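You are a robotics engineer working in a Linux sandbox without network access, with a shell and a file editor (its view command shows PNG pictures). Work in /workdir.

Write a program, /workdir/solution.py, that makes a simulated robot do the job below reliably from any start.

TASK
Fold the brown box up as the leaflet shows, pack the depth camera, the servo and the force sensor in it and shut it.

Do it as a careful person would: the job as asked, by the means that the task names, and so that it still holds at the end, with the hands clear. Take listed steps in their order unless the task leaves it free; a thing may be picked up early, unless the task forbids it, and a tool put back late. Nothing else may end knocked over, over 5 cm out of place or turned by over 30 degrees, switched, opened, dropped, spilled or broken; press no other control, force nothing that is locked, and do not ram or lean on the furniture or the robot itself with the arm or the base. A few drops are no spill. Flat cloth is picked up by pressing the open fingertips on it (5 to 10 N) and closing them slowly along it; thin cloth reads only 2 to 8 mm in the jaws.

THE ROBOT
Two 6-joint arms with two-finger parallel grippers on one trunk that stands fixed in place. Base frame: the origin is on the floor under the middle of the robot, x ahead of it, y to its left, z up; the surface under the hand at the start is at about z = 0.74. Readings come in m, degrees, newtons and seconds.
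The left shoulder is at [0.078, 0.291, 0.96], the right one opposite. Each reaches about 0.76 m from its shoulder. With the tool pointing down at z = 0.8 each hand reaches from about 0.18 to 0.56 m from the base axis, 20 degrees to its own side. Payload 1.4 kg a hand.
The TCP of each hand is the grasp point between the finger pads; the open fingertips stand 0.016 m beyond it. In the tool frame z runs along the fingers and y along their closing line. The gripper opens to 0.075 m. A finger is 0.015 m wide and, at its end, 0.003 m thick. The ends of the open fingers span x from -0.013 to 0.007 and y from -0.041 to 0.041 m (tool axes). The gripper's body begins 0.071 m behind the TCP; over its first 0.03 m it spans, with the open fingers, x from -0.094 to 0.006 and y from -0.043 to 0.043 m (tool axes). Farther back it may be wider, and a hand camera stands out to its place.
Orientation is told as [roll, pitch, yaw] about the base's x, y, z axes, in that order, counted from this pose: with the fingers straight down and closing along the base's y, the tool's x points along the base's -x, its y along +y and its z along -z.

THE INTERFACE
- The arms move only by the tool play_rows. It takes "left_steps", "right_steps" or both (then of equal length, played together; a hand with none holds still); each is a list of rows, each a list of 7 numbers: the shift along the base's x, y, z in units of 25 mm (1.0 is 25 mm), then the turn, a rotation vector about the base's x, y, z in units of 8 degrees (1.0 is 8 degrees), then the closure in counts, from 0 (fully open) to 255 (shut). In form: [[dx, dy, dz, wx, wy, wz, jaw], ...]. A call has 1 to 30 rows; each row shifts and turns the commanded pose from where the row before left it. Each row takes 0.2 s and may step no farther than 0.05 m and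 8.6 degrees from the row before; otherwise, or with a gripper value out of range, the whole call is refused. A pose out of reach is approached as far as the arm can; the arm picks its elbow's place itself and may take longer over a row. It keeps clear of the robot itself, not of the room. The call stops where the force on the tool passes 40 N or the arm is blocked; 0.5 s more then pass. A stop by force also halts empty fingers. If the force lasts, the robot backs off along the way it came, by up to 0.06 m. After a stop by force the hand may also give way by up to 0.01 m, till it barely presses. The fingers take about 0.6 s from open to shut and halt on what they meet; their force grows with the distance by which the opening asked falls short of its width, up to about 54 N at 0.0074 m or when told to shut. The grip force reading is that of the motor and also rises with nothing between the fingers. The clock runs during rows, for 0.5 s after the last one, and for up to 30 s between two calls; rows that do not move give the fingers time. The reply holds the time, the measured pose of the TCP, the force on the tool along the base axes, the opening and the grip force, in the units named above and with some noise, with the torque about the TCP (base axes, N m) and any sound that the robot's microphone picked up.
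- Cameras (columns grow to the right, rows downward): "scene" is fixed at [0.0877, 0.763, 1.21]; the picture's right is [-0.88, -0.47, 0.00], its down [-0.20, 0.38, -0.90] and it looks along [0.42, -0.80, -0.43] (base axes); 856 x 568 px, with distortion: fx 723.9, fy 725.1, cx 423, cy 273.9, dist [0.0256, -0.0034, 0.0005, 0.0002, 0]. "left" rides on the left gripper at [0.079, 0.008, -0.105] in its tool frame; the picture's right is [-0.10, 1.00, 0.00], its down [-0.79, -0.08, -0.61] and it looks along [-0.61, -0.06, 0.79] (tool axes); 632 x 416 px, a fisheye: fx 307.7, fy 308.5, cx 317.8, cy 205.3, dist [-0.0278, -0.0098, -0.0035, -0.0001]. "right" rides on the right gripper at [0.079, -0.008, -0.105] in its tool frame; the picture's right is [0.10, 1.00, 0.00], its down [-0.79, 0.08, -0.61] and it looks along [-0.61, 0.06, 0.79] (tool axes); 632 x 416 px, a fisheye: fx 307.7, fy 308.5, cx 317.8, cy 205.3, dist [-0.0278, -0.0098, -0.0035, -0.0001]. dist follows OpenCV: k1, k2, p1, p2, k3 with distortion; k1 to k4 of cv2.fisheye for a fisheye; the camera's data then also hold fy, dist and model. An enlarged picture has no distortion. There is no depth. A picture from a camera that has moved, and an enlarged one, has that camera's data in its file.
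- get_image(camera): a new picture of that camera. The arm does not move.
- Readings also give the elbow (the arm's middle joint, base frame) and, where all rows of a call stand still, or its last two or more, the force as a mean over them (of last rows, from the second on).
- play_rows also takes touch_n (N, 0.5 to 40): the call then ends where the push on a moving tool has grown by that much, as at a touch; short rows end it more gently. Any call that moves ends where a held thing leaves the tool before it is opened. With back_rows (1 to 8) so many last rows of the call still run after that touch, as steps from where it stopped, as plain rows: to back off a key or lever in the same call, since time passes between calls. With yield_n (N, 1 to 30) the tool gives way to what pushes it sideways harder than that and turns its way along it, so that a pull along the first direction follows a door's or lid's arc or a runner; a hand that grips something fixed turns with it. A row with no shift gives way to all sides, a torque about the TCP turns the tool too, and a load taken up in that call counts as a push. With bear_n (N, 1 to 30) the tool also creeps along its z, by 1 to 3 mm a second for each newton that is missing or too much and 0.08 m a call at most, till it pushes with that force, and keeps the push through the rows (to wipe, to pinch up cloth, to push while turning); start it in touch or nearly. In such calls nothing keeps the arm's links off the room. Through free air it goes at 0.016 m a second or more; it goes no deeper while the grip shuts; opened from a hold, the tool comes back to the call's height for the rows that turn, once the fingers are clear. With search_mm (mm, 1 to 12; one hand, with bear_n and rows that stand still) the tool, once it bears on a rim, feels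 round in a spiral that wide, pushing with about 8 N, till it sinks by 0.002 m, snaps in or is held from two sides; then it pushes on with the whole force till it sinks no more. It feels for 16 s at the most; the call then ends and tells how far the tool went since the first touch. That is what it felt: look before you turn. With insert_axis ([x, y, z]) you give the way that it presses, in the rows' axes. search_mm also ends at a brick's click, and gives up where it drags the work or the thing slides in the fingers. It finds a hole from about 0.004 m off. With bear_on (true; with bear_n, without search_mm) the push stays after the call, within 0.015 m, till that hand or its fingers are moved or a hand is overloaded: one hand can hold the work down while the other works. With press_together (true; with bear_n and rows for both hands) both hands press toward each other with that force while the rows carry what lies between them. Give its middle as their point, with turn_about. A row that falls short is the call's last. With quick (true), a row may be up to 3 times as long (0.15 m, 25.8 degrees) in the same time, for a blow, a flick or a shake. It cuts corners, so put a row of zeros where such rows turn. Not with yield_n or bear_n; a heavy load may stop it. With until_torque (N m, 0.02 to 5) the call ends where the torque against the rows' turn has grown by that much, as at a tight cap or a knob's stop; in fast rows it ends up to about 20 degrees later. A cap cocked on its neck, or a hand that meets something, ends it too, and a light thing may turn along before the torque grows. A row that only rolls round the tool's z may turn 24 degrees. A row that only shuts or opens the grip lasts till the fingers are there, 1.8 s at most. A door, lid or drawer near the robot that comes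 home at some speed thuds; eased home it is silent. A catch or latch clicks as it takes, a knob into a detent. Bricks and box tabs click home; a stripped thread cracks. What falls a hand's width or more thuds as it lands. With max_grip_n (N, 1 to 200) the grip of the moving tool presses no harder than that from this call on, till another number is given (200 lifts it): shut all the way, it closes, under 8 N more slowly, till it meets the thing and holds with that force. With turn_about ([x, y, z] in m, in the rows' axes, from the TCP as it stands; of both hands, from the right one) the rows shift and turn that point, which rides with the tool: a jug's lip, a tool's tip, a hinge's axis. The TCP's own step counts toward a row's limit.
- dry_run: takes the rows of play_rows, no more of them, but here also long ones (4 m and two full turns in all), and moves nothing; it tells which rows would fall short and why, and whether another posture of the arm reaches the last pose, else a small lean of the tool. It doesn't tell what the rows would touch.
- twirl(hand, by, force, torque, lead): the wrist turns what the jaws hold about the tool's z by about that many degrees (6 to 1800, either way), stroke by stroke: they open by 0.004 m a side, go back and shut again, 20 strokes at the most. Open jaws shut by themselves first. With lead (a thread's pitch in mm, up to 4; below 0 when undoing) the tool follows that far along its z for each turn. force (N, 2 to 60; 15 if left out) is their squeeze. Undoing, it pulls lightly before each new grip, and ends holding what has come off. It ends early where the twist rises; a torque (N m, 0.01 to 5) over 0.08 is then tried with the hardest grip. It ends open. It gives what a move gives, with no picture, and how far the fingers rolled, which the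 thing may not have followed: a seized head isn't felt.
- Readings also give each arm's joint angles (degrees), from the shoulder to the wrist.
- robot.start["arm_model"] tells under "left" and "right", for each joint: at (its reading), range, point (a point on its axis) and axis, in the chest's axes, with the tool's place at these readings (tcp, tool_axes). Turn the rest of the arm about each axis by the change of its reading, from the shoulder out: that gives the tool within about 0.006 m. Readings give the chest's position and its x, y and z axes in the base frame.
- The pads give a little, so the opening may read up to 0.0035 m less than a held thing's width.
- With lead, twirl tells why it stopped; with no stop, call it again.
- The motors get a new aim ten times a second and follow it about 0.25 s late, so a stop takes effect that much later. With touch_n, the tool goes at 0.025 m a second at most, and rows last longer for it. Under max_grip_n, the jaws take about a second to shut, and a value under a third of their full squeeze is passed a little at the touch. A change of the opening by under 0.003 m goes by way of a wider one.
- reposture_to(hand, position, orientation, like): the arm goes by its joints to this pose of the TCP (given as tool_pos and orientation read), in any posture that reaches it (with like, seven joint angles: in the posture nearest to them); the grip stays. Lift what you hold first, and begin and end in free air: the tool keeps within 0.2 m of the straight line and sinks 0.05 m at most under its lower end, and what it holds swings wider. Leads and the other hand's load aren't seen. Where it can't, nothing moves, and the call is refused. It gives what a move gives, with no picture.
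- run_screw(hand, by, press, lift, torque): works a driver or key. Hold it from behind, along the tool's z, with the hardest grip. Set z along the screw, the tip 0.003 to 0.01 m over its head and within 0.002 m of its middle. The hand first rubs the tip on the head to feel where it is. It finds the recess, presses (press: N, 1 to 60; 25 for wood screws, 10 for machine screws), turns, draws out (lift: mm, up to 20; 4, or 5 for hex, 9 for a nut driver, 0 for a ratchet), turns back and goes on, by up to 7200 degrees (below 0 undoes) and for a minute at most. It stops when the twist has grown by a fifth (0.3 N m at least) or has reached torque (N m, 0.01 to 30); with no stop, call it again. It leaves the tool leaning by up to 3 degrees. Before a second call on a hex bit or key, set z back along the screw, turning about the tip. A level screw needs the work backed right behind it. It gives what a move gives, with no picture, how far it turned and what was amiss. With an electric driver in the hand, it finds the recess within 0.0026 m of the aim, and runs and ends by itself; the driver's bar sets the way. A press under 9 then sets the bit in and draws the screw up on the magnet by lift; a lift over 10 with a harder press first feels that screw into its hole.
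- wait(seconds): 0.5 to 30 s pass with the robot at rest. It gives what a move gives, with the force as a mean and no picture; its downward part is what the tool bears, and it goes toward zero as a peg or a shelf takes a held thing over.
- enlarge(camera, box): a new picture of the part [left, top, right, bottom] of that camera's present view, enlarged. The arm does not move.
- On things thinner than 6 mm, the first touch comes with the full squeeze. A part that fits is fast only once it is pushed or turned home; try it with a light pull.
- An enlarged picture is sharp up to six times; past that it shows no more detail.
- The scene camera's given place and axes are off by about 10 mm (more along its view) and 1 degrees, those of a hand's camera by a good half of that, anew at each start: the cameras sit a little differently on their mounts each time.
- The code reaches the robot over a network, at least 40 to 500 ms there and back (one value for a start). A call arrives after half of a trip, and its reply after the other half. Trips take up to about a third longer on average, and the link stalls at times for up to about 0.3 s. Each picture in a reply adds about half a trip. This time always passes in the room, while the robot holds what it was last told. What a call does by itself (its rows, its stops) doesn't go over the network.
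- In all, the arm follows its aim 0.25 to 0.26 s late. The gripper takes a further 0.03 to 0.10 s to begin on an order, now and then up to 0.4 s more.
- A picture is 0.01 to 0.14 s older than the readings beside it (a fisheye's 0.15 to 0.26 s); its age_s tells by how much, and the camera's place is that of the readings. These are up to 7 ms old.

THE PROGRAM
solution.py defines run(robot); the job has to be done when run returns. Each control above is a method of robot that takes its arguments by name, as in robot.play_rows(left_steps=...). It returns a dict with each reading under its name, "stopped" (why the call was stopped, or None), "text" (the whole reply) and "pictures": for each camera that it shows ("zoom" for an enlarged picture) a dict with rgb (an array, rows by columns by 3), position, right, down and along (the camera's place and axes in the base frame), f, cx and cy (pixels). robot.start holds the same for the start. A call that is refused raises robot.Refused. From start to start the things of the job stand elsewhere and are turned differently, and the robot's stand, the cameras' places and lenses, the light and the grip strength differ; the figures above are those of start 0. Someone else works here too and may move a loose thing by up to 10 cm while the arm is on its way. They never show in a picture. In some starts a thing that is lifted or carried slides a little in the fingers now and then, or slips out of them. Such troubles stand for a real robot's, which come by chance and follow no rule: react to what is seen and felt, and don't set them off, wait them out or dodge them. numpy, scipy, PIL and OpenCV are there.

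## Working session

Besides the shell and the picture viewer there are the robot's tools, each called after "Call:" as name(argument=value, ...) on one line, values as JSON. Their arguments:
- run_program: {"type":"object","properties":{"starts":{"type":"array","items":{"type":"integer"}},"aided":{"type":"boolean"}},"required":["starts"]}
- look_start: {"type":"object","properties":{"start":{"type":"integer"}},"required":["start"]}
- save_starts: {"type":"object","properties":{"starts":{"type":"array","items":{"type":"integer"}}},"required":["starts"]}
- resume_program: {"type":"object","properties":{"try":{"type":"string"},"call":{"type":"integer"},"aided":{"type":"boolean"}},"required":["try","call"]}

Start 0 reads:
clock: 0.0
left_tool_pos: [0.2957, 0.1595, 1.025]
left_orientation: [0.2, -0.5, -0.5]
left_contact_force: [-0.1, -0.7, -0.6]
left_ft_torque: [-0.02, 0.0, 0.0]
left_finger_gap: 0.0747
left_finger_force: 0.1
left_joint angles: [27.0, 9.5, 0.0, 83.9, 86.2, 90.4, 26.4]
left_elbow: [0.1125, 0.2696, 1.2205]
right_tool_pos: [0.2837, -0.4212, 0.9945]
right_orientation: [-0.1, 0.7, -0.6]
right_contact_force: [1.7, -0.6, 0.8]
right_ft_torque: [-0.01, 0.02, 0.02]
right_finger_gap: 0.0748
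right_finger_force: 0.0
right_joint angles: [-24.2, 5.3, 0.0, 95.9, 79.4, 90.4, -23.6]
right_elbow: [0.1033, -0.3191, 1.2229]
chest position: [0.0001, -0.0001, 0.96]
chest axes: [[1.0, 0.0004, 0.0], [-0.0004, 1.0, 0.0], [0.0, 0.0, 1.0]]
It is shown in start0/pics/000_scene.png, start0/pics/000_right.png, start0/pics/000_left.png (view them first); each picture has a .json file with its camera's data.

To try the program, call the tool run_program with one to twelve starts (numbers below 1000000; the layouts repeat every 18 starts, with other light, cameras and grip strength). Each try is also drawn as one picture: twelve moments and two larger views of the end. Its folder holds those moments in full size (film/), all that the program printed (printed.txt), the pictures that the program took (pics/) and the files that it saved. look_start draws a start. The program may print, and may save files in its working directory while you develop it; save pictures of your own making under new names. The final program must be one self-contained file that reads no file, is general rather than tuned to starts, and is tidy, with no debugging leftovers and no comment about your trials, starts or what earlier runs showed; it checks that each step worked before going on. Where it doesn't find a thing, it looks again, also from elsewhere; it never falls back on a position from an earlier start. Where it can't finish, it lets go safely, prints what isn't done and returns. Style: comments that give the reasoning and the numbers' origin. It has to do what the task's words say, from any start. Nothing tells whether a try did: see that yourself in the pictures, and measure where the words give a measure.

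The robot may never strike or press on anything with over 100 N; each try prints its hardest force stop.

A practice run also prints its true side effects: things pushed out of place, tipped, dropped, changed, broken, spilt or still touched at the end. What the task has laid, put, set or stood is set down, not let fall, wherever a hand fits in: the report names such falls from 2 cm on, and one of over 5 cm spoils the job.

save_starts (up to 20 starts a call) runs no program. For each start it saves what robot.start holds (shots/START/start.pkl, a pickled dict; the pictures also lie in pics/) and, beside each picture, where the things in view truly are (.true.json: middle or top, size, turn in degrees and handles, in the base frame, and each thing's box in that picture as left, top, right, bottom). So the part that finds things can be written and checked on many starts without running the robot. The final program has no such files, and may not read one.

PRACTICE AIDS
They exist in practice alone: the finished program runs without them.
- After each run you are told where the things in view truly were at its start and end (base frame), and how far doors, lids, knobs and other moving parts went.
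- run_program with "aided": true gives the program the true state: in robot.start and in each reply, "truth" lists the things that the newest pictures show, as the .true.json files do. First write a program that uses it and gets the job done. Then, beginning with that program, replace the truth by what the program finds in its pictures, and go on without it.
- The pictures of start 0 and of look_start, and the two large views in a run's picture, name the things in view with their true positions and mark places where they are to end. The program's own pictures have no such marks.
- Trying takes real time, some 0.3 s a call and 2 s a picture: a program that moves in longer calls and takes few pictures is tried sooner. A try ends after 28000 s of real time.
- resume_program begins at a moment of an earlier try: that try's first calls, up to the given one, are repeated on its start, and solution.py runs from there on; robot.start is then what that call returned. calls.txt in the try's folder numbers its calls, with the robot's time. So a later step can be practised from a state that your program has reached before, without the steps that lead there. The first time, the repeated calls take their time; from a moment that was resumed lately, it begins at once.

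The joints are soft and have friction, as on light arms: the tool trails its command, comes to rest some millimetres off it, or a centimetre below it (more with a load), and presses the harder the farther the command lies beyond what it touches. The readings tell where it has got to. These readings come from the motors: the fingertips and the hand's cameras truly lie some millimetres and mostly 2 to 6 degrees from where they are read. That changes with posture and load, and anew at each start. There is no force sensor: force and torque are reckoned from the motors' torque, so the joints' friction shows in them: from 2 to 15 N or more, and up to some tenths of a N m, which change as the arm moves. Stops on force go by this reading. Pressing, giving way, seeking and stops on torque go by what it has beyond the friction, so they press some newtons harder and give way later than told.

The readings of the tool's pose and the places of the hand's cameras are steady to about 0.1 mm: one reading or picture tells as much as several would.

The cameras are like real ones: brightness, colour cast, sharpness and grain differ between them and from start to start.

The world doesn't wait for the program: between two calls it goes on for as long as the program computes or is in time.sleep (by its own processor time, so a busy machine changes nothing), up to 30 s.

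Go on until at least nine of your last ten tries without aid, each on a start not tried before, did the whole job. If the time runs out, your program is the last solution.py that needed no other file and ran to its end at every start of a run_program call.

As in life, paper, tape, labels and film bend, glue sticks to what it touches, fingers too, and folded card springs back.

```bash
cd /workdir; ls -laR . | head -50; cat start0/pics/*.json; nproc; free -g
```

```text
.:
total 16
drwxr-xr-x  4 agent agent 4096 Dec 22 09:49 .
drwxr-xr-x 22 root  root  4096 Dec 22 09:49 ..
drwxr-xr-x  2 agent agent 4096 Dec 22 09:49 pics
drwxr-xr-x  3 agent agent 4096 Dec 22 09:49 start0

./pics:
total 8
drwxr-xr-x 2 agent agent 4096 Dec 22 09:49 .
drwxr-xr-x 4 agent agent 4096 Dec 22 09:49 ..

./start0:
total 12
drwxr-xr-x 3 agent agent 4096 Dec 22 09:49 .
drwxr-xr-x 4 agent agent 4096 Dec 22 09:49 ..
drwxr-xr-x 2 agent agent 4096 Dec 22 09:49 pics

./start0/pics:
total 1304
drwxr-xr-x 2 agent agent   4096 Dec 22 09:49 .
drwxr-xr-x 3 agent agent   4096 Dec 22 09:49 ..
-rw-r--r-- 1 agent agent    274 Jan  1  1970 000_left.json
-rw-r--r-- 1 agent agent 356380 Jan  1  1970 000_left.png
-rw-r--r-- 1 agent agent    279 Jan  1  1970 000_right.json
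-rw-r--r-- 1 agent agent 332188 Jan  1  1970 000_right.png
-rw-r--r-- 1 agent agent    272 Jan  1  1970 000_scene.json
-rw-r--r-- 1 agent agent 617866 Jan  1  1970 000_scene.png
{"position": [0.2155, 0.1678, 1.13], "right": [0.1065, 0.9943, 0.0033], "down": [0.7799, -0.0856, 0.62], "along": [0.6167, -0.0636, -0.7846], "f": 307.7, "cx": 317.8, "cy": 205.3, "fy": 308.5, "dist": [-0.0278, -0.0098, -0.0035, -0.0001], "model": "fisheye", "age_s": 0.192}{"position": [0.2061, -0.4272, 1.0997], "right": [-0.0879, 0.9961, -0.0021], "down": [0.7943, 0.0714, 0.6033], "along": [0.6011, 0.0513, -0.7975], "f": 307.7, "cx": 317.8, "cy": 205.3, "fy": 308.5, "dist": [-0.0278, -0.0098, -0.0035, -0.0001], "model": "fisheye", "age_s": 0.178}{"position": [0.0877, 0.763, 1.21], "right": [-0.8839, -0.4676, 0.0], "down": [-0.202, 0.3819, -0.9019], "along": [0.4217, -0.7972, -0.432], "f": 723.9, "cx": 423.0, "cy": 273.9, "fy": 725.1, "dist": [0.0256, -0.0034, 0.0005, 0.0002, 0], "model": "radial", "age_s": 0.083}2
               total        used        free      shared  buff/cache   available
Mem:               3           0           3           0           0           3
Swap:              0           0           0
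```

View /workdir/start0/pics/000_scene.png

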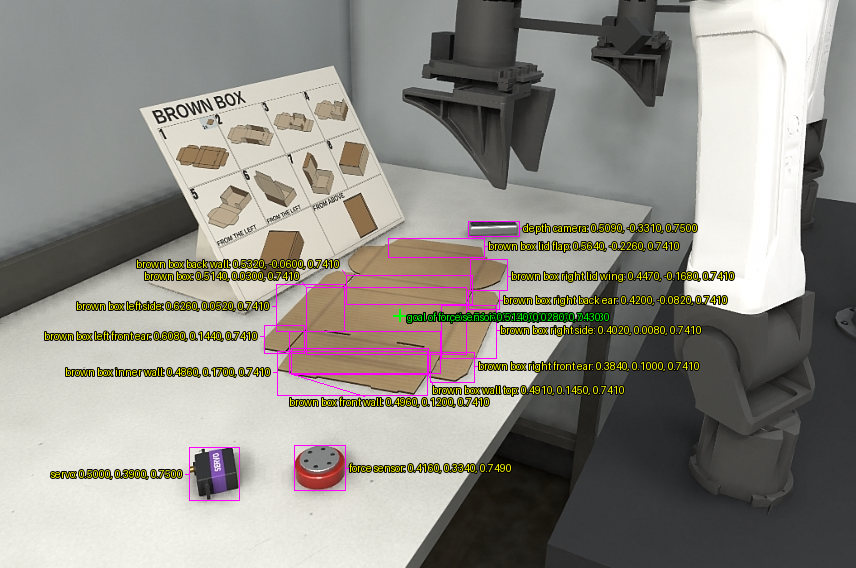

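View /workdir/start0/pics/000_right.png

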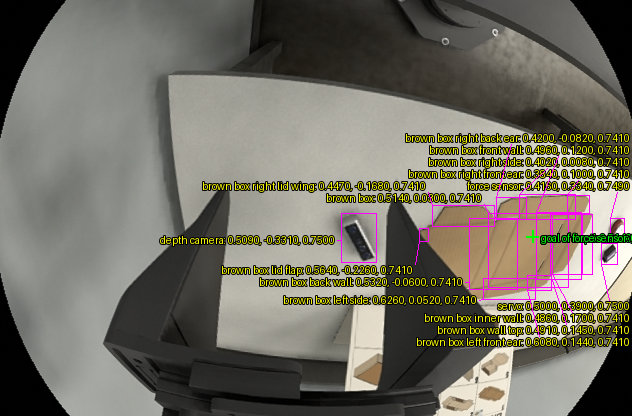

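View /workdir/start0/pics/000_left.png

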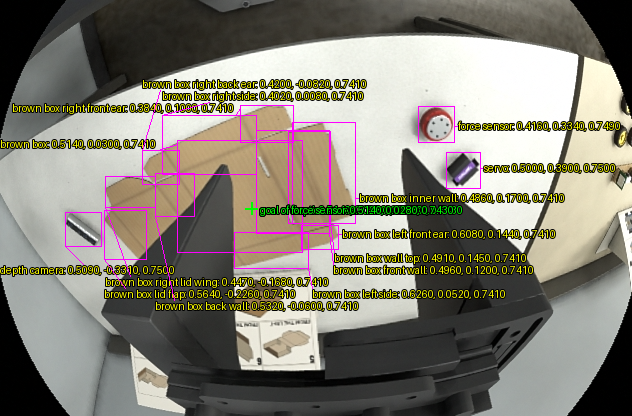

